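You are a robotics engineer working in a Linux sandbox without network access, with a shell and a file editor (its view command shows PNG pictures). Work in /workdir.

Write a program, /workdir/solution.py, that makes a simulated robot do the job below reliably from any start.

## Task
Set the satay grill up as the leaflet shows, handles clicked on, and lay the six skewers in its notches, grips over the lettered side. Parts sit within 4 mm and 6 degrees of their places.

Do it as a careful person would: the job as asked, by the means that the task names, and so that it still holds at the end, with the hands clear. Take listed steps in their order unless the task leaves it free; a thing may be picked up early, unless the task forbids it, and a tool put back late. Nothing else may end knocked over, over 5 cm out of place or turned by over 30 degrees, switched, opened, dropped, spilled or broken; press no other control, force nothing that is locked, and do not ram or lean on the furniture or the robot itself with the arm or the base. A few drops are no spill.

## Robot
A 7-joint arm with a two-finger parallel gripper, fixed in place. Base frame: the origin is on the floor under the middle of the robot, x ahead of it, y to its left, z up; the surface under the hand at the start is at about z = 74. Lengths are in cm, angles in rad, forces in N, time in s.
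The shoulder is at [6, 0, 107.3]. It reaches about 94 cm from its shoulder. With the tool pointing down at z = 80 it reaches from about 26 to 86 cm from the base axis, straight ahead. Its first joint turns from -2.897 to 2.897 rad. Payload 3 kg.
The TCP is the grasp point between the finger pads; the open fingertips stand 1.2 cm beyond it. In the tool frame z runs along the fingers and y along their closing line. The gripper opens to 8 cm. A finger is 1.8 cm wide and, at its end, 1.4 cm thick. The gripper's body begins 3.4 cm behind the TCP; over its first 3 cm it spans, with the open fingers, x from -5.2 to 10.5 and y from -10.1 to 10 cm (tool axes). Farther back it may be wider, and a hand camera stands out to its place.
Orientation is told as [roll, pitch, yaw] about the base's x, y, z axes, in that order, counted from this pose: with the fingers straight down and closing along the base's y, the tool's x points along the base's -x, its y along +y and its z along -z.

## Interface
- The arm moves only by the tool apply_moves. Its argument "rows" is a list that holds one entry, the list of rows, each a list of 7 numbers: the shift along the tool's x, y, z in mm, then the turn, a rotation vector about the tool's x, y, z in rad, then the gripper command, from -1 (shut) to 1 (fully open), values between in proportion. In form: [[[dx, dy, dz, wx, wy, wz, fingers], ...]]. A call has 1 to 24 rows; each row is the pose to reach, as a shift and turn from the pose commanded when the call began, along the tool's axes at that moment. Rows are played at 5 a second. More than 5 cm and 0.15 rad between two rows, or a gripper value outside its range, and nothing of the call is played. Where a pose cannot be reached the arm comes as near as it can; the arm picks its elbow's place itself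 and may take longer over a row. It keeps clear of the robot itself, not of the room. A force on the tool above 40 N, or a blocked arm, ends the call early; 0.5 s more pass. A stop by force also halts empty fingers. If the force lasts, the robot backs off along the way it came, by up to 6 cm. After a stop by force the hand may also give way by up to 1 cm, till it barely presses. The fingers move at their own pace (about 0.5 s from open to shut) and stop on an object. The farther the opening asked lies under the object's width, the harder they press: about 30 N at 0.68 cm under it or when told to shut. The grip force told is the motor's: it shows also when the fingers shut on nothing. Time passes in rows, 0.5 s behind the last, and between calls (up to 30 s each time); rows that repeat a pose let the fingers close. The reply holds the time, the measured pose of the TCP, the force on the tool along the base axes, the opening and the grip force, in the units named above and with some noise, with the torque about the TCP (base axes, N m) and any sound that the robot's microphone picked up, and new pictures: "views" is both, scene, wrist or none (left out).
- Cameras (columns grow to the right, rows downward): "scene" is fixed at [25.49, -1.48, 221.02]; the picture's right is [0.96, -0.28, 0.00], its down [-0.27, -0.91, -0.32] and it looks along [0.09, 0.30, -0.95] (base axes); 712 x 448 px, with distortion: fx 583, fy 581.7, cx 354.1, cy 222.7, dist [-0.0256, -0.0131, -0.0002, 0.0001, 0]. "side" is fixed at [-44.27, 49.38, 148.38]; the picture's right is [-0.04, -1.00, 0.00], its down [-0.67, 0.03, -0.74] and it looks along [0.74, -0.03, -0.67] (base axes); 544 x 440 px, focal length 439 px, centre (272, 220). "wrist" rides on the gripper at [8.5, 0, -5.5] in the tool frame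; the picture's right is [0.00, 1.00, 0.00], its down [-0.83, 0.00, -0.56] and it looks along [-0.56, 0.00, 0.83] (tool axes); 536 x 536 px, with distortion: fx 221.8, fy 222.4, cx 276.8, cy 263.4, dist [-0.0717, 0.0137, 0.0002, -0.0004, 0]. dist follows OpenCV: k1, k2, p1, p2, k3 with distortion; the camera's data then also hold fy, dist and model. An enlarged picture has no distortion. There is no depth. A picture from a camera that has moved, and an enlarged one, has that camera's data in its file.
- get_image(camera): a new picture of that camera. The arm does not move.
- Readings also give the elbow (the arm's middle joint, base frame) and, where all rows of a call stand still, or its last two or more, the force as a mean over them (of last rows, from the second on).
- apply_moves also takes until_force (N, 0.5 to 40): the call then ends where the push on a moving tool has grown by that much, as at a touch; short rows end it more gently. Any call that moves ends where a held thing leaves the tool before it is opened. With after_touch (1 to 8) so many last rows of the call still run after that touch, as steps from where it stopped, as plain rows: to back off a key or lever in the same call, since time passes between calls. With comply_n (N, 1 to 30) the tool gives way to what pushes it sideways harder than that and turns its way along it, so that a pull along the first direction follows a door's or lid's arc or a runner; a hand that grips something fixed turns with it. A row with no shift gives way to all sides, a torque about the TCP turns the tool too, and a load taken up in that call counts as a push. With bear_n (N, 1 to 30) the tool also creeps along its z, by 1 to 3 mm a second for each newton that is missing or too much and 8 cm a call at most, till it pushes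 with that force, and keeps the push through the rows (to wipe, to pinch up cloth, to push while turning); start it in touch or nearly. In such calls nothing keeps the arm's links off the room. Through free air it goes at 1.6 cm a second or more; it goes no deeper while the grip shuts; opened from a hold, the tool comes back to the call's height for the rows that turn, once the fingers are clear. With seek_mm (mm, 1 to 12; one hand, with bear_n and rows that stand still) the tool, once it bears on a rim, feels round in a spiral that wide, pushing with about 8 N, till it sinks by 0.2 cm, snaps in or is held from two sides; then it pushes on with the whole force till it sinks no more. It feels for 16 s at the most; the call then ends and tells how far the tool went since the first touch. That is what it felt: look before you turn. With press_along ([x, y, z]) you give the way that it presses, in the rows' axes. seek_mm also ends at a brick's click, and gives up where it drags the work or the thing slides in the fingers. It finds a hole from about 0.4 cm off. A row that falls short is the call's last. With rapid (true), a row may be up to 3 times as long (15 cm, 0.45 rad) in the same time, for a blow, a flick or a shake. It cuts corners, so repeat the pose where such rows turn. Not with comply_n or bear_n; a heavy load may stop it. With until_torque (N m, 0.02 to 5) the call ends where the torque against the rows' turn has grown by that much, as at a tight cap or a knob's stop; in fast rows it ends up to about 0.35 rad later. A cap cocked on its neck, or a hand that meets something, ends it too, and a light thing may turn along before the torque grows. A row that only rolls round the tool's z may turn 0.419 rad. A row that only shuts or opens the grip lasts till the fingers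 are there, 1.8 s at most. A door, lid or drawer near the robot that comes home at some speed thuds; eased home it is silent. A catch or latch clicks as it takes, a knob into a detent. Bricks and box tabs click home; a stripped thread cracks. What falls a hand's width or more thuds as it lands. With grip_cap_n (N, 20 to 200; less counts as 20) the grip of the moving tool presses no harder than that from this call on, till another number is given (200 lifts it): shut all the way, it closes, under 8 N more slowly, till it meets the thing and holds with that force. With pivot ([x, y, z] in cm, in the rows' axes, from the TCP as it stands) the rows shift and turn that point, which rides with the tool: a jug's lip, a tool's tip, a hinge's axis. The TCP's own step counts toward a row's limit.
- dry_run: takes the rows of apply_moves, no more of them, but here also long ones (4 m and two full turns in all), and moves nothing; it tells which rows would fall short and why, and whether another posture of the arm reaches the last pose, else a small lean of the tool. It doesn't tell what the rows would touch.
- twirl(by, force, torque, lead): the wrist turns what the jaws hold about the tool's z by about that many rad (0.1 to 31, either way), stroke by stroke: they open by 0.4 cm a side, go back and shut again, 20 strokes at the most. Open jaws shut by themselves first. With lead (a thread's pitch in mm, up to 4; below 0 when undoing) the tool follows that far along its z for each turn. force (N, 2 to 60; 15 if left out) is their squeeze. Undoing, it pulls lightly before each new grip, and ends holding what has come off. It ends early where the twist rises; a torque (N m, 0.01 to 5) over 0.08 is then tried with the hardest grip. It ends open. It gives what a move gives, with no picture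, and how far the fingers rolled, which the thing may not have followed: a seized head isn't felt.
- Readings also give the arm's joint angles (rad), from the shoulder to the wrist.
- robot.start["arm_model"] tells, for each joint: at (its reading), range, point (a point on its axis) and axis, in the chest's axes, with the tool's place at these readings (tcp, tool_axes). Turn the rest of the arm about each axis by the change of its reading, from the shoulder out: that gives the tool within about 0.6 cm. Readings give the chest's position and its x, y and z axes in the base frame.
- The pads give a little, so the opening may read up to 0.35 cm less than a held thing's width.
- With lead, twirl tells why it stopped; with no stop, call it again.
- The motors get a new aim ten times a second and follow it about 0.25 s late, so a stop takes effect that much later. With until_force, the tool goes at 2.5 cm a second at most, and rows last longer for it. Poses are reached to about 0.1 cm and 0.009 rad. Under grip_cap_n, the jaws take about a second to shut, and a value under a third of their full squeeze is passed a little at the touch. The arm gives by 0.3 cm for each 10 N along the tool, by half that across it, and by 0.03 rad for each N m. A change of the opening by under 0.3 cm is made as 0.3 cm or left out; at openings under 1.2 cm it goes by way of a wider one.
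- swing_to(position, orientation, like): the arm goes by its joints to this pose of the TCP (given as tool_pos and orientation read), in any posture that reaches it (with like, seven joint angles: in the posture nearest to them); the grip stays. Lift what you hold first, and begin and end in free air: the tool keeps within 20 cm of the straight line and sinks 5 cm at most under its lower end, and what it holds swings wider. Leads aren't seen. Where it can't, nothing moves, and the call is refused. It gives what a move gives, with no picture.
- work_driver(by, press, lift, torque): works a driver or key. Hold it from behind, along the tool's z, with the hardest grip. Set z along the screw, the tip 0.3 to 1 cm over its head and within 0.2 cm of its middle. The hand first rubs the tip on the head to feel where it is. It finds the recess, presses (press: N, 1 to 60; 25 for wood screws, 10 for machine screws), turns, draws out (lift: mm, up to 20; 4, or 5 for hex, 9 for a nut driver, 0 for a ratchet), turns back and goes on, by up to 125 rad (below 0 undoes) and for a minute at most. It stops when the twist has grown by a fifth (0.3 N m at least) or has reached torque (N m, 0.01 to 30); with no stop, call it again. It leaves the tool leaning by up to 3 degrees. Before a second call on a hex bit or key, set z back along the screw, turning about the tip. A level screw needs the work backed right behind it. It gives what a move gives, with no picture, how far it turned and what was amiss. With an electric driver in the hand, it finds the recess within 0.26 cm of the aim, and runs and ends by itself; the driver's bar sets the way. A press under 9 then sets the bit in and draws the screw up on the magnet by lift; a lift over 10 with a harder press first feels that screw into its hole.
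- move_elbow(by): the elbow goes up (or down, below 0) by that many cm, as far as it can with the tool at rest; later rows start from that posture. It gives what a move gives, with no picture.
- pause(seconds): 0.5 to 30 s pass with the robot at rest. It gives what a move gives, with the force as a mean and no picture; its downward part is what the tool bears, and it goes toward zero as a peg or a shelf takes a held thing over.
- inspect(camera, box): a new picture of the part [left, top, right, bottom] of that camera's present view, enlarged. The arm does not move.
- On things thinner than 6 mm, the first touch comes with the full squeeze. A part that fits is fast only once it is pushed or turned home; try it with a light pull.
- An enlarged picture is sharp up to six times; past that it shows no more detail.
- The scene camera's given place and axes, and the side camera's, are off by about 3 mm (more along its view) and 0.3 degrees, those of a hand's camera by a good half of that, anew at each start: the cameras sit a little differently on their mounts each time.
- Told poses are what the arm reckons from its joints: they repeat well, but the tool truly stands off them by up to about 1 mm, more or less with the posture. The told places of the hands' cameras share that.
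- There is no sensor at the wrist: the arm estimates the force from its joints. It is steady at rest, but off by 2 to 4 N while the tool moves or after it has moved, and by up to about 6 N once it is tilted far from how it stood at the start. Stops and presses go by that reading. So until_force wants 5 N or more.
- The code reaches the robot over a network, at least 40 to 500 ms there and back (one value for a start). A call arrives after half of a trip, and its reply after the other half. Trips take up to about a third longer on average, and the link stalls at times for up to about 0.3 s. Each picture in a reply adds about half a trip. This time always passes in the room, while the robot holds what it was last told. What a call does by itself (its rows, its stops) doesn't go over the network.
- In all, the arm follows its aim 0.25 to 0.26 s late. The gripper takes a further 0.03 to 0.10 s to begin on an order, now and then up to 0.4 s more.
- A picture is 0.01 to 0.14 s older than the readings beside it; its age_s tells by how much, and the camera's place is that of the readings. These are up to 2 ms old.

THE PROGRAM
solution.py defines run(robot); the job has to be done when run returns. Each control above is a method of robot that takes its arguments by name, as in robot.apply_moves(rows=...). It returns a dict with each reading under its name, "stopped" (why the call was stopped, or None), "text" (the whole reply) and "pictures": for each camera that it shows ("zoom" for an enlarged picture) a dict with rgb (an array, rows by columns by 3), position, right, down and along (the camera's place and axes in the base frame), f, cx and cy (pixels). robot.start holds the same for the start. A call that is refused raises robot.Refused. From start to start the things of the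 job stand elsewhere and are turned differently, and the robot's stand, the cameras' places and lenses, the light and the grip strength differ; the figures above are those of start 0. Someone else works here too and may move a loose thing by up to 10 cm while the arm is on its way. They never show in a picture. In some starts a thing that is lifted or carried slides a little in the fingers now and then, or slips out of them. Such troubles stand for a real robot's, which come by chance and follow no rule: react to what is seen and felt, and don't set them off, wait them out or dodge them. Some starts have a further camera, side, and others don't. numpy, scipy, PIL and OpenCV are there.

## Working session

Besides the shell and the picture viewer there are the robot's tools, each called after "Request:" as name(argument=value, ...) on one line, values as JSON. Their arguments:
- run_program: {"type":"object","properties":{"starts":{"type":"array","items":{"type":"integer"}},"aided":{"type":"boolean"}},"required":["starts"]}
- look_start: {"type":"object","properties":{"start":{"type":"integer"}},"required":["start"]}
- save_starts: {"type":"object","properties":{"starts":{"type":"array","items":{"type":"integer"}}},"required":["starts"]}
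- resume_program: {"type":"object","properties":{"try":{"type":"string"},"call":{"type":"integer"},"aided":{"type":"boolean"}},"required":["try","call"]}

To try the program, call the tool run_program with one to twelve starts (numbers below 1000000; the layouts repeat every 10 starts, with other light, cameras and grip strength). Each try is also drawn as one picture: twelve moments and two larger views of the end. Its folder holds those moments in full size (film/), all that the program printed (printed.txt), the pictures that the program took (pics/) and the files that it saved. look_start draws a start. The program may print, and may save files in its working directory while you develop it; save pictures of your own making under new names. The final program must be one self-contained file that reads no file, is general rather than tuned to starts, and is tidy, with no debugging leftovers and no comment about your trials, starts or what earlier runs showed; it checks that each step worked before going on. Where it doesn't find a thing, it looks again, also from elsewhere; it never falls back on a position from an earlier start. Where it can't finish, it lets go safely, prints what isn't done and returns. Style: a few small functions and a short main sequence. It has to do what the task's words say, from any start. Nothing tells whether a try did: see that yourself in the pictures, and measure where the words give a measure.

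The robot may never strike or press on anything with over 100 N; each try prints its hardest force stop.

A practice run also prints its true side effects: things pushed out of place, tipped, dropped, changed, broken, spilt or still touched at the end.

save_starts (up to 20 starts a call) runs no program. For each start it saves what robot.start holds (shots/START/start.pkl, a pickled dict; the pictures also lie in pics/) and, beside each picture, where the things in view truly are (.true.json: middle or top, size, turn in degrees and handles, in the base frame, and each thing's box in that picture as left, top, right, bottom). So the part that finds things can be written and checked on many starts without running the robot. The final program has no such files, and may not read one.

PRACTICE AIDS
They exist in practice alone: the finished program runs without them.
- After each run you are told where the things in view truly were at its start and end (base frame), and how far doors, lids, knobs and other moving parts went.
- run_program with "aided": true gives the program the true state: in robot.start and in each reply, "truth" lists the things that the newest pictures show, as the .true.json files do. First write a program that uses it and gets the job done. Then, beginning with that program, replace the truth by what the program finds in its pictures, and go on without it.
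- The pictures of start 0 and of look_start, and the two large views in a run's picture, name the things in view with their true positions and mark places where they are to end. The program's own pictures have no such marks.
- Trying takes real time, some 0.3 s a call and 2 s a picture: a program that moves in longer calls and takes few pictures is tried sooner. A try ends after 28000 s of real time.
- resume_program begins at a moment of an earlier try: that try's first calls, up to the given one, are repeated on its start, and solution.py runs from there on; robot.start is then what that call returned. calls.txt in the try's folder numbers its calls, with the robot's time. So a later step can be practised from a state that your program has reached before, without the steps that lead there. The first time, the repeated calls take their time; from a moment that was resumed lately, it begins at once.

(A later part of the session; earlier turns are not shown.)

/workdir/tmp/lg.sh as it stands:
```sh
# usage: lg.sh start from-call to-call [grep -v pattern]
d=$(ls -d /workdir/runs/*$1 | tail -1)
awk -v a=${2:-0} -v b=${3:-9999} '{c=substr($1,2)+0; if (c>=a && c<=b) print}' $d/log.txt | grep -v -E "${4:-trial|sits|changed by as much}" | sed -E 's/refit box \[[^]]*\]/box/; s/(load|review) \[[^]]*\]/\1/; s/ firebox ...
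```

```bash
cd /workdir; W=200 sh tmp/lg.sh 060_start141 20 135 | grep -E "log" | cut -c1-260; W=200 sh tmp/lg.sh 040_start95 92 125 | grep -E "handle|TROUBLE" | cut -c1-200
```

```text
[25] finds log [(np.float64(0.99), 0.79, 333), (np.float64(0.95), 0.9, 473), (np.float64(0.95), 0.85, 309), (np.float64(0.92), 0.91, 451), (np.float64(0.78), 0.47, 325), (np.float64(0.71), 0.04, 245),
[25] seen [18.45 62.2 73.95 49.11 0. 0.03] s=0.90 n=473 err=[0.1 0. 0. 0.1] log
[25] seen [55.12 50.71 73.95 135.37 0.21 -0.06] s=0.91 n=451 err=[0. 0. 0. -0.6] log
[25] seen [22.72 72.06 73.96 139.85 0.12 0.] s=0.85 n=309 err=[0.1 0. 0. 0.8] log
[25] seen [37.6 77.8 74. 21.1 -0.03 0.02] s=0.79 n=333 err=[0. 0. 0. 2.1] log
[101] PLAN log [18.45 62.2 73.95 49.11 0. 0.03] grip [0. 0. 2.4 0. 0. 0.] 5.500 None
[104] locate [18.45 62.17 73.95 48.87 0. 0.02] s=0.92 n=179 err=[0.1 0. 0. -0.1] log
[106] locate [22.78 72.01 73.99 -41.22 0.02 0.] s=0.97 n=31 err=[0. 0. 0. -0.2] log
[106] PLAN log [22.78 72.01 73.99 -41.22 0.02 0.] grip [0. 0. 2.4 180. 0. 0.] 5.500 None
[109] locate [18.33 62.09 73.99 48.95 0.06 -0.03] s=0.99 n=143 err=[0. 0. 0. 0.] log
[109] PLAN log [18.33 62.09 73.99 48.95 0.06 -0.03] grip [0. 0. 2.4 0. 0. 0.] 5.500 None
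[111] locate [18.48 62.19 73.99 48.83 0.07 -0.03] s=0.90 n=179 err=[0.1 0. 0. -0.2] log
[113] locate [22.79 72.03 73.99 -41.08 0.02 0.] s=0.97 n=30 err=[0. 0. 0. -0.1] log
[113] PLAN log [22.79 72.03 73.99 -41.08 0.02 0.] grip [0. 0. 2.4 180. 0. 0.] 5.500 None
[116] locate [18.37 62.08 73.99 48.94 0.05 -0.02] s=0.99 n=143 err=[0. 0. 0. -0.1] log
[116] PLAN log [18.37 62.08 73.99 48.94 0.05 -0.02] grip [0. 0. 2.4 0. 0. 0.] 5.500 None
[118] locate [18.46 62.16 73.98 48.87 0.07 -0.02] s=0.91 n=179 err=[0.1 0. 0. -0.1] log
[120] locate [18.48 62.16 73.98 48.89 0.07 -0.01] s=0.81 n=179 err=[0.1 0. 0. -0.1] log
[126] pinch log 0.047 3.780 25.700
[129] load s=0.67 n=130 err=[0.1 0. 0. 0.4] log moved [-0.04 -0.01 0. 0.01 0. 0.02]
[131] load s=0.72 n=130 err=[0. 0. 0. 0.4] tilt=1 log moved [0. 0.01 0.01 -0.05 0.02 0.01]
[133] load s=0.71 n=119 err=[0.1 0. 0. 0.4] tilt=1 log moved [0.02 0. 0.02 0.02 0.01 0.]
[95] PLAN handle [35.11 52.82 81.81 49.64 -1.55 2.35] grip [0. 0. 3.6 0. 0. 0.] 0.000 [-0.69 3.94]
[98] locate [35.62 51.71 81.74 49.66 -1.52 2.32] s=0.99 n=91 err=[0. -0.1 0. -0.3] tilt=92 handle
[98] PLAN handle [35.62 51.71 81.74 49.66 -1.52 2.32] grip [0. 0. 3.6 0. 0. 0.] 0.000 [-0.87 4.92]
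[100] locate [35.61 51.73 81.74 49.19 -1.47 2.36] s=0.81 n=103 err=[0. -0.2 0. -0.8] tilt=92 handle
[102] locate [35.64 51.83 81.74 49.67 -1.47 2.38] s=0.61 n=138 err=[-0.1 -0.2 0. -0.3] tilt=92 handle
[107] PLAN handle [35.32 53.33 81.74 49.67 -1.47 2.38] grip [0. 0. 3.6 0. 0. 0.] 0.000 [-0.69 3.94]
[110] locate [39.53 56.48 74.03 49.19 0. 0.] s=0.69 n=77 err=[-5.8 -0.2 -7.7 -0.8] tilt=93 handle
[110] PLAN handle [39.53 56.48 74.03 49.19 0. 0.] grip [1.78 -0.22 3.87 45. 25. 0.] 0.000 [-9.19 7.71]
[113] locate [29.88 49.83 74.03 50.47 0.01 0.] s=0.66 n=61 err=[5.5 -3.3 -7.7 0.5] tilt=93 handle
[113] TROUBLE no handle could be brought within grasp
[113] PLAN handle [9.2 56.06 74.05 165.74 0.17 -0.06] grip [0. 0. 2.4 0. 0. 0.] 3.800 None
[115] locate [9.2 55.92 74.05 165.89 0.17 -0.04] s=0.99 n=166 err=[0. 0.1 0. -0.1] handle
[117] locate [9.23 55.94 74.05 165.71 0.17 -0.1] s=1.00 n=134 err=[0. 0. 0. -0.3] handle
[120] pinch handle 0.036 2.120 42.200
[123] load s=0.82 n=75 err=[0. 0. 0. 0.4] handle moved [0.01 0.02 0. 0. 0.05 0.02]
[125] load s=0.73 n=75 err=[0. 0. 0.1 -0.3] handle moved [-0.01 0.04 0. 0.02 0.03 0.]
```

```bash
cd /workdir; ls; wc -l src/*; cat src/e_bench.py
```

```text
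old
pics
runs
shots
solution.py
src
start0
tmp
  172 src/a_geometry.py
  206 src/b_parts.py
  270 src/c_seeing.py
  120 src/d_arm.py
  421 src/e_bench.py
  130 src/f_plans.py
  358 src/g_job.py
 1677 total


# ---------------------------------------------------------------- what stands where

# How far a pose may be off, along and about the thing's own axes.
FIRM = [0.1, 0.1, 0.03, 0.005, 0.005, 0.01]
SLID = [0.5, 0.1, 0.6, 0.02, 0.1, 0.015]
FLAT = [1, 1, 0.03, 0.005, 0.005, 0.1]
PROPPED = [1, 1, 0.15, 0.005, 0.02, 0.1]
ASKEW = [1, 1, 1, 0.2, 0.15, 0.1]

# How far a held part may tilt between the fingers.
SAG = 13 * DEG


@dataclass(eq=False)
class Thing:
    """A thing at a place, which is counted from its holder if it stands in one; `home` is where it was first seen.

    It is `confirmed` when it was missed and then found at that same place, so that it is merely hard to see from close by.
    """
    kind: Kind
    place: np.ndarray = None
    holder: 'Thing' = None
    seat: Seat = None
    home: np.ndarray = None
    was_lost: bool = False
    confirmed: bool = False

    @property
    def pose(self):
        return self.holder.pose @ self.place if self.holder else self.place

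    def put(self, T, holder=None, seat=None):
        self.place, self.holder, self.seat = inv(holder.pose) @ T if holder else T, holder, seat

    @property
    def grip_point(self):
        """The middle of the top of the piece that it is held by."""
        return apply(self.pose, [self.kind.hold.along[0], 0, self.kind.hold.top])


class Ground:
    """The height of the table and of the things on it, cell by cell, leaving out what hangs higher than `ceiling`."""
    CELL, CELLS = 0.2, 800

    def __init__(self, centre, things, ceiling=np.inf):
        self.origin = centre[:2] - self.CELL * self.CELLS / 2
        self.tops = {0: np.full((self.CELLS,) * 2, centre[2], np.float32)}
        for thing in things:
            for solid, planes in zip(thing.kind.shape.solids, thing.kind.shape.planes):
                corners = apply(thing.pose, solid.corners)
                if corners[:, 2].min() < centre[2] + ceiling:
                    self.stamp(corners, planes @ inv(thing.pose))

    def cells(self, points):
        return np.clip(np.round((points[..., :2] - self.origin) / self.CELL).astype(int), 0, self.CELLS - 1)

    def stamp(self, corners, planes):
        low, high = self.cells(corners.min(axis=0) - 0.5), self.cells(corners.max(axis=0) + 0.5)
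        x, y = (self.origin[i] + self.CELL * np.arange(low[i], high[i]) for i in (0, 1))
        top, bottom = np.inf, -np.inf
        for nx, ny, nz, offset in planes:
            z = (0.08 * np.hypot(nx, ny) - offset - nx * x[:, None] - ny * y) / (nz or 1e-9)
            top, bottom = (np.minimum(top, z), bottom) if nz >= 0 else (top, np.maximum(bottom, z))
        patch = self.tops[0][low[0]:high[0], low[1]:high[1]]
        patch[:] = np.where((top >= bottom) & (top > patch), top, patch)

    def height(self, points, berth=0):
        """The greatest height within `berth` of each point."""
        if berth not in self.tops:
            disc = cv2.getStructuringElement(cv2.MORPH_ELLIPSE, (2 * round(berth / self.CELL) + 1,) * 2)
            self.tops[berth] = cv2.dilate(self.tops[0], disc)
        return self.tops[berth][tuple(np.moveaxis(self.cells(points), -1, 0))]

    def overlap(self, points, berth):
        """How far the points would have to rise to be clear."""
        return (self.height(points, berth) - points[:, 2]).max(initial=-np.inf)


class Bench:
    """The arm, and what it knows about the things before it."""

    def __init__(self, robot):
        self.arm = Arm(robot)
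        self.box, self.things, self.table = Thing(FIREBOX), [], []
        self.missing = [Thing(kind) for kind in (LEAFLET, BOARD, STAND, GRATE, HANDLE, LOG, SHRIMP, VEGETABLE)
                        for _ in range(kind.count)]
        self.held = self.grip = self.taken_from = None
        self.bumps = []
        self.centre = np.array([*self.arm.tool[:2, 3], TABLE])

    def loose(self, kind):
        return [thing for thing in self.things if thing.kind is kind and not thing.seat]

    def empty(self, seats):
        return [seat for seat in seats if all(thing.seat is not seat for thing in self.things)]

    def forget(self, thing):
        """Mark a thing as one that has to be looked for."""
        thing.put(thing.pose)
        thing.was_lost = True
        self.things.remove(thing)
        self.missing.append(thing)

    def enter(self, thing, T):
        """Mark a missing thing as found; the stand brings its rails, and takes back one that has dropped into it."""
        thing.confirmed = thing.was_lost and distance(T, thing.pose) < 0.8
        thing.put(T)
        self.missing.remove(thing)
        self.things.append(thing)
        if thing.home is None:
            thing.home = T
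            self.things += [Thing(RAIL, slot, thing) for slot in STAND_SLOTS if thing.kind is STAND]
        for stand, slot in itertools.product(self.loose(STAND), STAND_SLOTS) if thing.kind is RAIL else ():
            x, y, z = apply(inv(stand.pose @ slot), T[:3, 3])
            if np.hypot(y, z) < 0.7:
                thing.put(stand.pose @ slot @ pose(x), stand)

    def over_box(self, thing):
        return (np.abs(apply(inv(self.box.pose), thing.pose[:3, 3])[:2]) < [PEG_X + 1, WIDTH]).all()

    def overhang(self, point):
        """How far a point lies outside the stretch of table that things have been seen to stand on."""
        return (ConvexHull(self.table).equations @ [*point, 1]).max()

    def ground(self, *without, ceiling=np.inf):
        return Ground(self.centre, [thing for thing in self.things if thing not in (self.held, *without)], ceiling)

    def neighbours(self, thing):
        """Shapes and poses of what may hide a thing's edges."""
        rails = [(RAIL.shape, thing.pose @ slot) for slot in STAND_SLOTS if thing.kind is STAND and thing not in self.things]
        return rails + [(other.kind.shape, other.pose) for other in self.things if other is not thing
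                        and other.kind not in (LEAFLET, BOARD) and distance(other.pose, thing.pose) < 35]

    def is_free(self, T, opening, ground, berth=0.2):
        """Whether the arm reaches a pose, with the fingers, the hand and the wrist clear."""
        if not self.arm.reaches(T):
            return False
        skin = hand_shape(round(opening, 1)).skin
        fingers, body = apply(T, skin[skin[:, 2] > -3.3]), apply(T, skin[(skin[:, 2] <= -3.3) & (skin[:, 2] > -11)])
        return ground.overlap(fingers, berth) < 0.2 and ground.overlap(np.vstack([body, self.arm.wrist(T) + WRIST_BALL]), 0.8) < -0.3

    def safe_height(self, T, opening, ground):
        """How high the tool has to pass over a pose to clear everything, also if the held part sags in the fingers."""
        load = apply(inv(self.grip), self.held.kind.shape.skin) if self.held else np.zeros((0, 3))
        sagged = load + np.outer(SAG * np.abs(load[:, 0]), [0, 0, 1])
        cloud = np.vstack([apply(T, hand_shape(round(opening, 1)).skin), apply(T, load), self.arm.wrist(T) + WRIST_BALL])
        return T[2, 3] + max(0, self.centre[2] + 5 - cloud[:, 2].min(), 1.5 + ground.overlap(cloud, 2.0),
                             0.5 + ground.overlap(apply(T, sagged), 2.0))

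    def travel(self, T, opening=8):
        """Go to a pose: straight up, round the shoulder no higher than is needed, and straight down.

        Empty fingers take the given opening once they are up.
        """
        arm, ground = self.arm, self.ground()
        opening = arm.asked_opening if self.held else opening
        path = arm.arc(arm.tool, T)
        z = ndimage.maximum_filter1d([self.safe_height(P, max(arm.opening, opening), ground) for P in path], 3)
        z = np.minimum(np.maximum.accumulate(z), np.maximum.accumulate(z[::-1])[::-1])
        path = [shifted(P, z=height - P[2, 3]) for P, height in zip(path, z)]
        legs = [[P for A, B in zip(path, path[1:]) for P in arm.line(A, B, 3.5)]]
        legs = [arm.line(arm.tool, path[0], 2.0)] + legs + [arm.line(path[-1], T, 2.0)]
        for leg in legs:
            if norm(step_between(arm.tool, leg[-1]) * [1, 1, 1, 15, 15, 15]) > 0.3 and not arm.follow(leg):
                raise Trouble(f'the arm was stopped on its way ({arm.reply["stopped"]})')
            arm.asked_opening = opening

    def straighten(self):
        """Bring the elbow back on top if it has wandered off sideways."""
        arm = self.arm
        if abs(arm.reply['joint angles'][2]) > 1.2:
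            bearing = arm.polar(self.box.pose)[0]
            self.travel(arm.from_polar(bearing, 45, self.centre[2] + 34))
            note('STRAIGHTEN', arm.reply['joint angles']); DEV['calls'] += 1  #DEV
            arm.command(arm.robot.swing_to, position=arm.reply['tool_pos'], orientation=arm.reply['orientation'],
                        like=[bearing, 0, 0, 2.3, 0, 1.1, 0])

    def look_from(self, T):
        self.travel(T)
        return self.arm.look()

    # ------------------------------------------------------------ finding the firebox

    def find_box(self):
        """Spot the firebox, from other places if need be, and measure it; returns the views taken."""
        arm = self.arm
        bearing, _, z = arm.polar(arm.tool)[:3]
        for turn in (0, -0.7, 0.7, -1.3, 1.3, 0.1):
            if turn:
                self.travel(arm.from_polar(np.clip(bearing + turn, -1.8, 1.8), 45, max(z, TABLE + 34)))
            spots = [spot for name in ('scene', 'wrist') for spot in Chart(arm.look(name), self.centre, 70).spot(FIREBOX, 0.75)]
            if spots:
                self.box.put(max(spots, key=lambda spot: spot[0])[1])
                self.things, self.centre = [self.box], self.box.pose[:3, 3].copy()
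                if views := self.measure_box():
                    return views
        raise Trouble('the firebox was not found')

    def measure_box(self):
        """Fit the firebox and the hand camera's mount together; returns the views taken, or None if that fails."""
        arm, box = self.arm, self.box
        bearing = arm.polar(box.pose)[0]
        views = [self.look_from(tool_at(*self.centre + [0, 0, height], bearing + twist) @ pose(9))
                 for twist, height in ((-1.5, 26), (0, 20), (1.5, 26), (3.1, 21))]
        spots = Chart(views[0], self.centre, 30).spot(FIREBOX)[:1]
        found = max((fit(FIREBOX.shape, T, views, [2, 2, 0.1, 1e-4, 1e-4, 0.1], 1.6) for T in [box.pose, *(T for _, T in spots)]),
                    key=lambda found: found.support)
        note('rough box', found, FIREBOX)  #DEV
        box.put(max((found.pose, found.pose @ pose(yaw=PI)), key=lambda T: lettering(T, views)))
        if not (found.good(0.25) and (rim := self.feel_rim())):
            return None
        found = fit(FIREBOX.shape, pose(*box.pose[:2, 3], rim - RIM, heading(box.pose)), views,
                    [1, 1, 0.01, 1e-4, 1e-4, 0.1], 0.8, mount_slack=[0.2] * 3 + [0.004] * 3)
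        note('box', found, FIREBOX, six(arm.cameras['wrist'].mount))  #DEV
        box.put(found.pose)
        self.centre = box.pose[:3, 3].copy()
        return views

    def feel_rim(self):
        """The height of the rim, by a light touch; None if it is not felt."""
        arm = self.arm
        rim = max((apply(self.box.pose, [0, side * (WIDTH - WALL / 2), RIM]) for side in SIDES), key=lambda point: norm(point[:2]))
        self.travel(tips_at(*rim + [0, 0, 1.0], heading(arm.tool @ DOWN)), 0)
        arm.rise(-2.0, 0.1, until_force=6)
        return arm.tool[2, 3] - FINGERTIP if arm.reply['stopped'] else None

    def view_box(self, twist=0.0):
        """Look down into the firebox and bring its place up to date, hunting for it if it has been moved."""
        arm, box = self.arm, self.box
        yaw = min((heading(box.pose) + side * PI / 2 for side in SIDES), key=lambda yaw: abs(wrap(yaw - arm.polar(box.pose)[0])))
        view = self.look_from(tool_at(*box.pose[:3, 3] + [0, 0, RIM + 13], yaw + twist))
        if self.held:
            self.held.put(arm.tool @ inv(self.grip))
        if not self.refit_box(view):
            found = best_fit(fit(FIREBOX.shape, T, [view], [2, 2, 0.01, 1e-4, 1e-4, 0.1], 2.0) for T in scatter(box.pose, 7, 0.3))
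            note('HUNTED box', found, FIREBOX)  #DEV
            if not found.good(0.3):
                raise Trouble('the firebox is not where it was')
            box.put(found.pose)
        return view

    def refit_box(self, view):
        """Trim the firebox's place; returns False if the view shows that it is not there."""
        found = fit(FIREBOX.shape, self.box.pose, [view], [0.2, 0.2, 0.03, 1e-4, 1e-4, 0.005], 0.5, self.neighbours(self.box))
        note('refit box', found, FIREBOX)  #DEV
        if found.good(0.4):
            self.box.put(found.pose)
        return found.support >= 0.5 or found.points < 60

    def refit_load(self):
        """See how the held part sits in the fingers, and where the firebox is."""
        thing = self.held
        if not self.arm.grips(thing.kind.hold.width):
            raise Trouble(f'the {thing.kind.name} has slipped')
        view = self.arm.look()
        thing.put(self.arm.tool @ inv(self.grip))
        found = fit_sparingly(thing.kind.shape, thing.pose, [view], [(FIRM, 0.3), (SLID, 1.2)], self.neighbours(thing))
        note('load', found, thing.kind, 'moved', inv(thing.pose) @ found.pose)  #DEV
        if found.good(0.4):
            thing.put(found.pose)
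            self.grip = inv(found.pose) @ self.arm.tool
        return self.refit_box(view)

    # ------------------------------------------------------------ finding the loose things

    def search(self, views=()):
        """Look for the missing things: round the place of one that was lost, then over the whole table."""
        arm = self.arm
        for lost in [thing for thing in self.missing if thing.place is not None][:1]:
            close = [self.look_from(T) for T in self.viewpoints(lost.pose)]
            self.take_stock(close)
            if lost in self.missing and close:
                self.rummage(lost, close)
        for turns, radius, height in (((-0.55, 0.55), 52, 36), ((-1.0, 0, 1.0), 46, 30)):
            if not any(thing.kind.hold for thing in self.missing):
                break
            views, bearings = list(views), arm.polar(self.box.pose)[0] + np.array(turns)
            for bearing in min(bearings, bearings[::-1], key=lambda order: abs(order[0] - arm.polar(arm.tool)[0])):
                views += [self.look_from(arm.from_polar(bearing, radius, self.centre[2] + height)), arm.look('scene')]
            self.take_stock(views)

    def viewpoints(self, T):
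        """Three poses from which the hand's camera looks at a place from different sides."""
        bearing, radius = self.arm.polar(T)[:2]
        ground = self.ground()
        poses = [self.arm.from_polar(bearing, np.clip(radius, 32, 60), self.centre[2] + 22, twist) @ pose(4)
                 for twist in np.linspace(-1.3, 2.5, 9)]
        poses = [T for T in poses if self.is_free(T, 8, ground)]
        return poses[::max((len(poses) - 1) // 2, 1)]

    def take_stock(self, views):
        """Place the missing things that these views show."""
        charts = [Chart(view, self.centre, min(65, 1.3 * (view.eye[2] - self.centre[2]) + distance(view.frame, self.box.pose)))
                  for view in views]
        close = [view for view in views if view.camera is self.arm.cameras['wrist']]
        for kind in dict.fromkeys(thing.kind for thing in self.missing):
            spots = sorted((spot for chart in charts for spot in self.sightings(kind, chart)), key=lambda spot: -spot[0])
            finds = [(score, self.refit(Thing(kind, self.at_rest(kind, T)), close, 1.6))
                     for score, T in apart(spots)[:kind.count + 5] if not self.taken(kind, T)]
            note('finds', kind, [(round(score, 2), round(found.support, 2), found.points) for score, found in finds])  #DEV
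            for score, found in sorted(finds, key=lambda find: -find[0] - find[1].support):
                wanted = [thing for thing in self.missing if thing.kind is kind]
                if wanted and found.good(max(0.4, 1.15 - score)) and not self.taken(kind, found.pose):
                    self.enter(wanted[0], found.pose)
                    note('seen', found, kind)  #DEV
        self.table += [corner[:2] for thing in self.things for corner in apply(thing.pose, thing.kind.shape.solids[0].corners)]

    def rummage(self, thing, views):
        """Hunt for a lost thing round its last place; a rail may stand or lie."""
        kinds = (RAIL, FALLEN_RAIL) if thing.kind in (RAIL, FALLEN_RAIL) else (thing.kind,)
        finds = [(kind, best_fit(self.hunt(kind, level(thing.pose), views, self.neighbours(thing)))) for kind in kinds]
        kind, found = max(finds, key=lambda find: find[1].support)
        for k, f in finds: note('RUMMAGED', f, k)  #DEV
        if found.good(0.65, 100):
            thing.kind = kind
            resting = self.refit(thing, views, 1.0, self.at_rest(kind, found.pose))
            note('resting', resting, kind)  #DEV
            self.enter(thing, resting.pose if resting.support > found.support - 0.1 else found.pose)

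    def hunt(self, kind, around, views, others):
        """Fits on top of whatever lies round a place; then the best of them again, shifted lengthwise or turned about."""
        ground, shape, tried = self.ground(), kind.shape, []

        def fit_at(T):
            found = fit(shape, shifted(T, z=ground.overlap(apply(T, shape.skin), 0)), views, ASKEW, 2.0, others)
            sunk = apply(found.pose, shape.skin)[:, 2].min() < self.centre[2] - 0.4
            tried.append(replace(found, support=0.0) if sunk or self.taken(kind, found.pose) else found)
            return tried[-1]

        yield from map(fit_at, scatter(around, 5, 0.6))
        for found in sorted(tried, key=Fit.merit)[-5:]:
            yield from (fit_at(level(found.pose) @ pose(x, yaw=yaw)) for x in np.arange(-9, 10, 1.5) for yaw in (0, PI))

    def taken(self, kind, T, but=None):
        """Whether a thing of that kind is known to lie there already."""
        offsets = [inv(thing.pose) @ T for thing in self.things if thing.kind is kind and thing is not but]
        length, width, _ = kind.shape.corners.max(axis=0)
        return any(abs(D[0, 3]) < length and abs(D[1, 3]) < min(width + 0.8, 2.2)
                   and abs(np.sin(PI * heading(D) / kind.period)) < 0.3 for D in offsets)

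    def sightings(self, kind, chart):
        """Spots that are neither behind the firebox or leaflet nor under the robot."""
        screens = [(thing.kind.shape, thing.pose) for thing in self.things
                   if thing.kind in (FIREBOX, LEAFLET) and thing.kind is not kind]
        return [(score, T) for score, T in (chart.spot(kind) if kind.patches else ())
                if self.arm.polar(T)[1] > 20 and chart.view.clear_to(T[:3, 3] + [0, 0, 2.5], screens)]

    def at_rest(self, kind, T):
        """A thing at a spot; a skewer's food and its grip each lie on the table or on the board."""
        T = pose(*T[:2, 3], self.centre[2] + kind.rest, heading(T))
        for board in self.loose(BOARD) if kind.rest else ():
            ends = apply(inv(board.pose) @ T, [[-1.5, 0, 0], [kind.hold.along[0], 0, 0]])
            food, grip = BOARD_SIZE[2] * (np.abs(ends[:, :2]) < BOARD_SIZE[:2]).all(axis=1)
            T = shifted(T, z=food) @ pose(pitch=max(grip - food - 0.2, 0) / -kind.hold.along[0])
        return T

    def refit(self, thing, views, reach, guess=None):
        """Fit a thing near its place or a guess; with several views a part may also turn out to lie askew."""
        trials = [(PROPPED if thing.kind.rest else FLAT, reach)] + [(ASKEW, 2.0)] * bool(len(views) > 1 and thing.kind.hold)
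        return fit_sparingly(thing.kind.shape, thing.pose if guess is None else guess, views, trials, self.neighbours(thing))

    def likely_places(self, thing, view):
        """Where a thing may be now: at its place, else at a spot nearby that looks like it."""
        yield thing.pose
        for _, T in self.sightings(thing.kind, Chart(view, [*thing.pose[:2, 3], self.centre[2]], 26))[:3]:
            T = T @ pose(yaw=thing.kind.period * round(wrap(heading(thing.pose) - heading(T)) / thing.kind.period))
            unmoved = distance(T, thing.pose) < 2 and abs(wrap(heading(T) - heading(thing.pose))) < 0.1
            if distance(T, thing.pose) < 14 and not (thing.was_lost and unmoved) and not self.taken(thing.kind, T, thing):
                yield self.at_rest(thing.kind, T)

    def locate(self, thing, view):
        """Find a thing in a close view; if it is not at its place or near it, it is missed from now on."""
        if thing.holder:
            self.locate(thing.holder, view)
        found = best_fit((self.refit(thing, [view], 1.0, T) for T in self.likely_places(thing, view)), 40)
        note('locate', found, thing.kind)  #DEV
        if found.good(0.5):
            thing.put(found.pose, thing.holder)
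        elif not thing.confirmed:
            self.forget(thing)
            raise Trouble(f'the {thing.kind.name} is not where it was')


def scatter(T, spread, turn, count=250):
    """Poses strewn ever wider round one."""
    throws = np.random.default_rng(0).normal(size=(count, 3)) * [spread, spread, turn] * np.linspace(0, 1, count)[:, None] ** 0.5
    return [T @ pose(x, y, 0, yaw) for x, y, yaw in throws]


def best_fit(fits, enough=300):
    """The first convincing one of many fits, else the best."""
    tried = []
    for found in fits:
        if found.good(0.84, enough / 2):
            return found
        tried.append(found)
    return max(tried, key=lambda found: found.merit(enough))


def apart(spots):
    """The spots, less those that lie on an earlier one."""
    return [(score, T) for i, (score, T) in enumerate(spots) if all(distance(T, U) > 2 for _, U in spots[:i])]


def lettering(box, views):
    """How much print there is on the firebox's -y wall."""
    view = min(views, key=lambda view: apply(inv(box), view.eye)[1])
    x, z = np.meshgrid(np.arange(-10, 10, 0.1), np.arange(3.2, 8.8, 0.2))
    light = view.colours(apply(box, np.stack([x, np.full_like(x, -WIDTH), z], -1)))[..., 0]
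    return np.std(light - ndimage.uniform_filter1d(light, 30, axis=1))


def hole_contrast(handle, view, side):
    """How dark the places of the two peg holes are on a side of a handle, or on its top (side 0)."""
    x, y = np.meshgrid(np.arange(-3.6, 3.6, 0.1), np.arange(-0.5, 0.6, 0.1))
    face = handle @ pose(z=1.15, roll=-side * PI / 2) @ pose(z=1.15)
    light = view.colours(apply(face, np.stack([x, y, 0 * x], -1)))[..., 0]
    darkness = np.median(light, axis=1, keepdims=True) - light
    return min(darkness[np.abs(x - end * PEG_Y) < 0.5].max() for end in SIDES)
```

```bash
cd /workdir; cat src/g_job.py; cat tmp/final.sh tmp/build.sh tmp/sum.sh tmp/lg.sh tmp/ed.py
```

```text
# ---------------------------------------------------------------- handling

def approach(bench, plan):
    """Bring the hand just over the planned spot; returns whether the thing is still where the plan took it to be."""
    arm, thing, planned = bench.arm, plan.thing, plan.tool
    bench.travel(shifted(planned, z=9), max(plan.opening, 4.0))
    for height in (3.5, 1.0):
        bench.locate(thing, arm.look())
        if distance(plan.tool, planned) > 1 or not bench.is_free(shifted(plan.tool, z=0.2), plan.opening - 0.2, bench.ground(thing), 0):
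            return False
        arm.asked_opening = plan.opening if height < 2 else arm.asked_opening
        arm.move(shifted(plan.tool, z=max(height, thing.kind.hold.top - thing.kind.hold.tips + 0.6)))
    thing.confirmed = False
    return True


def lower(arm, T, pace=0.4):
    """Go down to a pose until something is felt; returns how far short of it the tool stopped."""
    arm.move(T, pace, until_force=8)
    return arm.tool[2, 3] - T[2, 3]


def pinch(bench, plan):
    arm, hold = bench.arm, plan.thing.kind.hold
    arm.settle(shifted(plan.tool, z=arm.tool[2, 3] - plan.tool[2, 3]))
    short = lower(arm, plan.tool)
    if short > 0.4:
        bench.bumps.append(arm.tool)
        raise Trouble(f'the fingers met something beside the {plan.thing.kind.name}')
    arm.set_opening(hold.shut, grip_cap_n=hold.force)
    note('pinch', plan.thing.kind, short, arm.opening, arm.reply['finger_force'])  #DEV
    if not arm.grips(hold.width):
        arm.set_opening(plan.opening)
        raise Trouble(f'the {plan.thing.kind.name} was not caught')


def slide(bench, plan):
    """Draw a thing along the table."""
    arm = bench.arm
    if plan.opening:
        pinch(bench, plan)
    elif lower(arm, shifted(plan.tool, z=-0.8), 0.2) < 0.1:
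        raise Trouble(f'the {plan.thing.kind.name} was not felt')
    else:
        arm.rise(-0.15)
    start = arm.tool
    arm.move(shifted(start, *plan.shift), 0.5, until_force=15)
    plan.thing.put(shifted(plan.thing.pose, *(arm.tool - start)[:2, 3]))
    if plan.opening:
        arm.set_opening(plan.opening)
    arm.rise(4)


def pick(bench, plan):
    thing = plan.thing
    pinch(bench, plan)
    bench.held, bench.grip = thing, shifted(plan.grip, z=bench.arm.tool[2, 3] - plan.tool[2, 3])
    shift = way_out(bench, thing)
    bench.taken_from, bench.bumps = (shifted(thing.pose, *shift), thing.holder), []
    thing.put(thing.pose)
    if shift.any():
        note('DRAW OUT', shift)  #DEV
        bench.arm.rise(1)
        bench.arm.move(shifted(bench.arm.tool, *shift, 1), 0.5, until_force=12)


def let_go(bench, T, holder=None, seat=None):
    """Open the fingers on the held part, which then lies at T, and draw them out."""
    arm, hold = bench.arm, bench.held.kind.hold
    bench.held.put(T, holder, seat)
    bench.held = None
    arm.set_opening(hold.width + hold.release)
    arm.rise(hold.top - hold.tips + 1, 1.0)


def set_down(bench, T, holder=None):
    bench.travel(shifted(T @ bench.grip, z=3))
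    bench.arm.settle(shifted(T @ bench.grip, z=3))
    lower(bench.arm, T @ bench.grip)
    let_go(bench, T, holder)


def free_hand(bench):
    """Put a part that is still held back where it was taken from; one that has slipped is missed from now on."""
    arm, thing = bench.arm, bench.held
    if thing and arm.grips(thing.kind.hold.width):
        set_down(bench, *bench.taken_from)
    elif thing:
        thing.put(arm.tool @ inv(bench.grip))
        bench.forget(thing)
        bench.held = None
        arm.rise(5, 1.0)


def is_near(A, B, play):
    error = step_between(B, A)
    note('sits', error[:3], error[3:] / DEG)  #DEV
    return norm(error[:2]) < play and abs(error[2]) < 0.7 and norm(error[3:]) < 4 * DEG


def lay(bench, seat, goal):
    """Lower the held part into its seat, and let go once it is seen to be there."""
    arm, thing = bench.arm, bench.held

    def at(offset):
        return bench.box.pose @ goal @ offset @ bench.grip

    entry = max(RIM + 0.8 - goal[2, 3], 1.5)
    bench.travel(at(pose(z=entry + 1.5)))
    if not bench.refit_load():
        bench.view_box()
        bench.travel(at(pose(z=entry + 1.5)))
    for nudge in ((0, 0), (0, 0.12), (0, -0.12)):
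        arm.move(at(pose(z=entry)))
        bench.refit_load()
        for offset in seat.way or [pose(z=entry)]:
            arm.settle(at(pose(*nudge) @ offset))
        short = lower(arm, at(pose(*nudge, seat.drop)))
        bench.refit_load()
        note('lowered', short)  #DEV
        if short < 0.7 and is_near(thing.pose, bench.box.pose @ goal @ pose(z=seat.drop), 0.35):
            if seat.drop > 1:
                arm.settle(at(pose(z=seat.drop + max(short, 0))))
            return let_go(bench, bench.box.pose @ goal, bench.box, seat)
        arm.rise(entry - seat.drop - short, 1.0)
    raise Trouble(f'the {thing.kind.name} does not go into its place')


def press_home(bench, handle, force):
    """Press a handle down its pegs with shut fingers; returns whether it clicked."""
    arm = bench.arm
    home = tool_at(*handle.grip_point + [0, 0, FINGERTIP], heading(arm.tool @ DOWN))
    arm.set_opening(0)
    arm.move(shifted(home, z=1.8), 1.0)
    arm.move(shifted(home, z=-1.2), 0.2, until_force=force)
    clicked = arm.heard('snap')
    note('press', clicked, arm.tool[2, 3] - home[2, 3], arm.reply['force'])  #DEV
    arm.rise(3, 1.0)
    return clicked


def draw_over_pegs(bench, handle):
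    """Look whether a handle sits on top of its pegs, and if so draw the hole that is further off over its peg."""
    arm, goal, seat, yaw = bench.arm, handle.pose, handle.seat, heading(bench.arm.tool @ DOWN)
    views = [bench.look_from(T) for T in bench.viewpoints(goal)]
    found = fit(HANDLE.shape, shifted(goal, z=PEG_TOP - TAB), views, ASKEW, 1.5, bench.neighbours(handle))
    note('ON PEGS', found, HANDLE, 'off', inv(goal) @ found.pose)  #DEV
    if not found.good(0.6):
        return False
    shifts = {x: ((goal - found.pose) @ [x, 0, 0, 1])[:2] for x in (-PEG_Y, PEG_Y)}
    x = max(shifts, key=lambda x: norm(shifts[x]))
    tool = tips_at(*apply(found.pose, [x, 0, HANDLE.hold.top]), yaw)
    bench.travel(shifted(tool, z=0.8), 0)
    arm.settle(shifted(tool, z=0.8))
    slide(bench, Plan(handle, inv(goal) @ tool, 0.0, shift=shifts[x] + 0.3 * unit(shifts[x])))
    handle.put(goal, bench.box, seat)
    return True


def click_on(bench, handle):
    for force in (32, 36, 36, 38, 38, 38):
        if press_home(bench, handle, force):
            return
        if not draw_over_pegs(bench, handle):
            break
    bench.forget(handle)
    raise Trouble('a handle does not click on')


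def tip_over(bench, handle, grip, side):
    """Roll a handle a quarter turn towards a side, by bearing on that edge with one open finger and drawing it outwards."""
    arm, opening = bench.arm, 5.4
    edge = handle.pose @ pose(0, side * (0.5 - opening / 2), 1.1) @ grip
    bench.travel(shifted(edge, z=1), opening)
    arm.settle(shifted(edge, z=1))
    if not 0.2 < lower(arm, shifted(edge, z=-0.7), 0.1) < 1.2:
        raise Trouble('the edge of the handle was not felt')
    note('felt', arm.tool[2, 3] - edge[2, 3], arm.reply['force'])  #DEV
    path = [shifted(arm.tool, *handle.pose[:3, :3] @ [0, side * y, -z]) for y, z in ((0, 0), (0, 0.35), (1.0, 0.45), (2.0, 0.75))]
    arm.follow([T for A, B in zip(path, path[1:]) for T in arm.line(A, B, 0.15)])


def holes_towards(bench, handle, side):
    """Look at a handle from one side; returns how clearly its holes show on that side or on top."""
    poses = [handle.pose @ tool_at(0, 0, 12, turn - side * PI / 2) @ pose(2) for turn in (0, 0.6, -0.6)]
    ground = bench.ground()
    view = bench.look_from(max(poses, key=lambda T: bench.is_free(T, 8, ground)))
    bench.locate(handle, view)
    note('holes', side, *(hole_contrast(handle.pose, view, face) for face in (side, 0)))  #DEV
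    return max(hole_contrast(handle.pose, view, face) for face in (side, 0))


def set_upright(bench, handle):
    """Put the held handle down in a clear spot, and tip it until no holes show."""
    grip = shifted(bench.grip, x=-bench.grip[0, 3])
    set_down(bench, clear_spot(bench))
    for _ in range(5):
        contrast, side = max((holes_towards(bench, handle, side), side) for side in SIDES)
        if contrast < 0.5:
            handle.was_lost = False
            return
        note('TIP', side)  #DEV
        tip_over(bench, handle, grip, side)
    raise Trouble('a handle does not come upright')


# ---------------------------------------------------------------- the job

def strays(bench, seats):
    """Look the firebox over, twice if in doubt; returns the parts that are off these seats, with their fits."""
    parts, views = [thing for thing in bench.things if thing.seat in seats], []
    for twist, margin in ((0.0, 0.3), (1.3, 0.0)):
        views.append(bench.view_box(twist))
        fits = {part: bench.refit(part, views, 0.8) for part in parts}
        for part, found in fits.items(): note('review', found, part.kind, 'off', inv(part.pose) @ found.pose)  #DEV
        parts = [part for part, found in fits.items()
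                 if not (found.good(part.seat.proof + margin) and is_near(found.pose, part.pose, part.seat.play))]
        if not parts:
            break
    return [(part, fits[part]) for part in parts]


def nudge(bench, part, goal):
    """Shift a part a little where it lies; returns whether that could be done."""
    shift, ground = (goal - part.pose)[:2, 3], bench.ground(part)
    plan = plan_grasp(bench, part, [(grip, None) for grip in grips(part.kind)], ground) or plan_slide(bench, part, [shift], ground)
    note('NUDGE', part.kind, shift, plan and plan.opening)  #DEV
    if plan and approach(bench, plan):
        slide(bench, replace(plan, shift=shift))
        return True
    return False


def review(bench, seats):
    """Nudge the parts that lie a little off their seats; one that is further off counts as loose again."""
    for _ in range(4):
        if not (wrong := strays(bench, seats)):
            return
        part, found = wrong[0]
        goal, seat = part.pose, part.seat
        part.put(found.pose)
        if not found.good(seat.proof):
            bench.forget(part)
            break
        if not (is_near(found.pose, goal, 1.2) and nudge(bench, part, goal)):
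            break
        part.put(goal, bench.box, seat)
    raise Trouble(f'a {part.kind.name} is not in its place')


def fetch(bench, kind, ways):
    """Take up a part in one of these ways, sliding it within grasp first if need be; returns its goal."""
    bench.straighten()
    for _ in range(6):
        plan = plan_fetch(bench, kind, ways)
        note('PLAN', plan.thing.kind, plan.thing.pose, 'grip', plan.grip @ DOWN, plan.opening, plan.shift)  #DEV
        if approach(bench, plan):
            if plan.shift is None:
                pick(bench, plan)
                return plan.goal
            slide(bench, plan)
            if plan.thing.kind is RAIL:  # seen edge on from the hand, its place along its length has to be found afresh
                bench.forget(plan.thing)
                bench.search()
    raise Trouble(f'no {kind.name} could be brought within grasp')


def fetch_fallen_rail(bench, stand, grip, goal):
    """Lean a fallen rail on the stand and close the fingers on it as they rise; returns its goal."""
    props = [seat for seat in RAIL_PROPS if bench.overhang(apply(stand.pose @ seat.place, [0, -3, 0])[:2]) < 0]
    prop = fetch(bench, FALLEN_RAIL, ways_in(bench, stand, props))
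    arm, rail = bench.arm, bench.held
    bench.travel(shifted(stand.pose @ prop @ bench.grip, z=4))
    bench.refit_load()
    bench.locate(stand, arm.look())
    arm.settle(shifted(stand.pose @ prop @ bench.grip, z=2))
    lower(arm, stand.pose @ prop @ bench.grip, 0.2)
    arm.set_opening(FALLEN_RAIL.hold.width + FALLEN_RAIL.hold.release)
    lower(arm, shifted(level(stand.pose @ prop), z=-0.75) @ bench.grip)
    arm.set_opening(0)
    note('shut', arm.opening, arm.reply['finger_force'], arm.reply['force'], arm.tool[2, 3] - stand.pose[2, 3] - 1.2)  #DEV
    arm.rise(3, 0.125)
    if not arm.grips(RAIL.hold.width):
        raise Trouble('the fallen rail did not come upright')
    lower(arm, shifted(arm.tool, z=-3), 0.2)
    rail.kind, bench.grip = RAIL, shifted(grip, z=arm.tool[2, 3] - stand.pose[2, 3] - grip[2, 3])
    bench.taken_from = arm.tool @ inv(bench.grip), None
    note('STOOD UP', arm.opening, arm.reply['finger_force'], bench.grip)  #DEV
    return goal


def fill(bench, seats):
    while empty := bench.empty(seats):
        seat, ways = empty[0], ways_in(bench, bench.box, empty[:1])
        if not bench.loose(seat.kind) and bench.loose(FALLEN_RAIL) and bench.loose(STAND):
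            goal = fetch_fallen_rail(bench, *bench.loose(STAND), *ways[0])
        else:
            goal = fetch(bench, seat.kind, ways)
        part = bench.held
        if part.kind is not HANDLE:
            lay(bench, seat, goal)
            review(bench, seats)
        elif part.was_lost:
            set_upright(bench, part)
        else:
            lay(bench, seat, goal)
            click_on(bench, part)


def return_stand(bench):
    """Slide the rail stand back if it had to be drawn aside."""
    for _ in range(4):
        for stand in bench.loose(STAND):
            if distance(stand.pose, stand.home) < 1.5:
                return
            plan = plan_slide(bench, stand, [(stand.home - stand.pose)[:2, 3]], bench.ground(stand))
            if plan and approach(bench, plan):
                slide(bench, plan)
    raise Trouble('the rail stand is not back in its place')


def insist(bench, step, *arguments):
    """Do a step; after a trouble, free the hand, look for what is missed and begin the step afresh."""
    for tries_left in reversed(range(10)):
        try:
            free_hand(bench)
            bench.search()
            return step(bench, *arguments)
        except Trouble as trouble:
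            note('TROUBLE', trouble)  #DEV
            if not tries_left:
                raise
            print(f'Trying again: {trouble}')


def set_up(bench):
    bench.search(bench.find_box())
    for seats in (HANDLE_SEATS, GRATE_SEATS, LOG_SEATS, RAIL_SEATS):
        insist(bench, fill, seats)
    with suppress(Trouble):
        return_stand(bench)
    insist(bench, fill, SKEWER_SEATS)
    insist(bench, return_stand)


def run(robot):
    bench = Bench(robot)
    dev_start(robot, bench)  #DEV
    try:
        set_up(bench)
    except Trouble as trouble:
        with suppress(Trouble):
            free_hand(bench)
            bench.arm.rise(5)
        print(f'Stopped: {trouble}. Not in place:', ', '.join(seat.kind.name for seat in bench.empty(SEATS)) or 'no part')
    dev_end(robot, bench)  #DEV
cd /workdir && cat src/[a-y]_*.py | grep -v '#DEV$' > solution.py && python -c "import ast;ast.parse(open('solution.py').read())" && ! grep -n -E "DEV|note\b|note_|dev_|six\(|open\(" solution.py
cd /workdir && cat src/[a-y]_*.py tmp/devtail.py > solution.py && python -c "import ast;ast.parse(open('solution.py').read())"
# usage: sum.sh run-number : troubles and the end of each start
for d in /workdir/runs/$1_start*; do echo "== ${d##*/}"; grep -E "TROUBLE|END|HUNTED|left the tool|thud|crack" $d/log.txt | sed -E 's/ q \[.*//; s/; the commanded pose is now the measured one//; s/ off \[[^]]*\] F.*//' | grep -v "TROUBLE the arm was stopped on its way (stopped in row [0-9]*: the held" | cut -c1-${W:-200} | head -${N:-12}; grep -A12 Traceback $d/printed.txt | tail -5; done
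# usage: lg.sh start from-call to-call [grep -v pattern]
d=$(ls -d /workdir/runs/*$1 | tail -1)
awk -v a=${2:-0} -v b=${3:-9999} '{c=substr($1,2)+0; if (c>=a && c<=b) print}' $d/log.txt | grep -v -E "${4:-trial|sits|changed by as much}" | sed -E 's/refit box \[[^]]*\]/box/; s/(load|review) \[[^]]*\]/\1/; s/ firebox$//; s/ q \[.*//; s/ [0-9]+s\]/]/; s/; the commanded pose is now the measured one//' | cut -c1-${W:-170}
def sub(f,a,b,n=1):
    s=open('/workdir/src/'+f).read(); assert s.count(a)>=1,(f,a); open('/workdir/src/'+f,'w').write(s.replace(a,b) if n==0 else s.replace(a,b,n))
def between(f,a,b,new):
    s=open('/workdir/src/'+f).read(); i=s.index(a); j=s.index(b,i+1) if b else len(s); open('/workdir/src/'+f,'w').write(s[:i]+new+s[j:])
```

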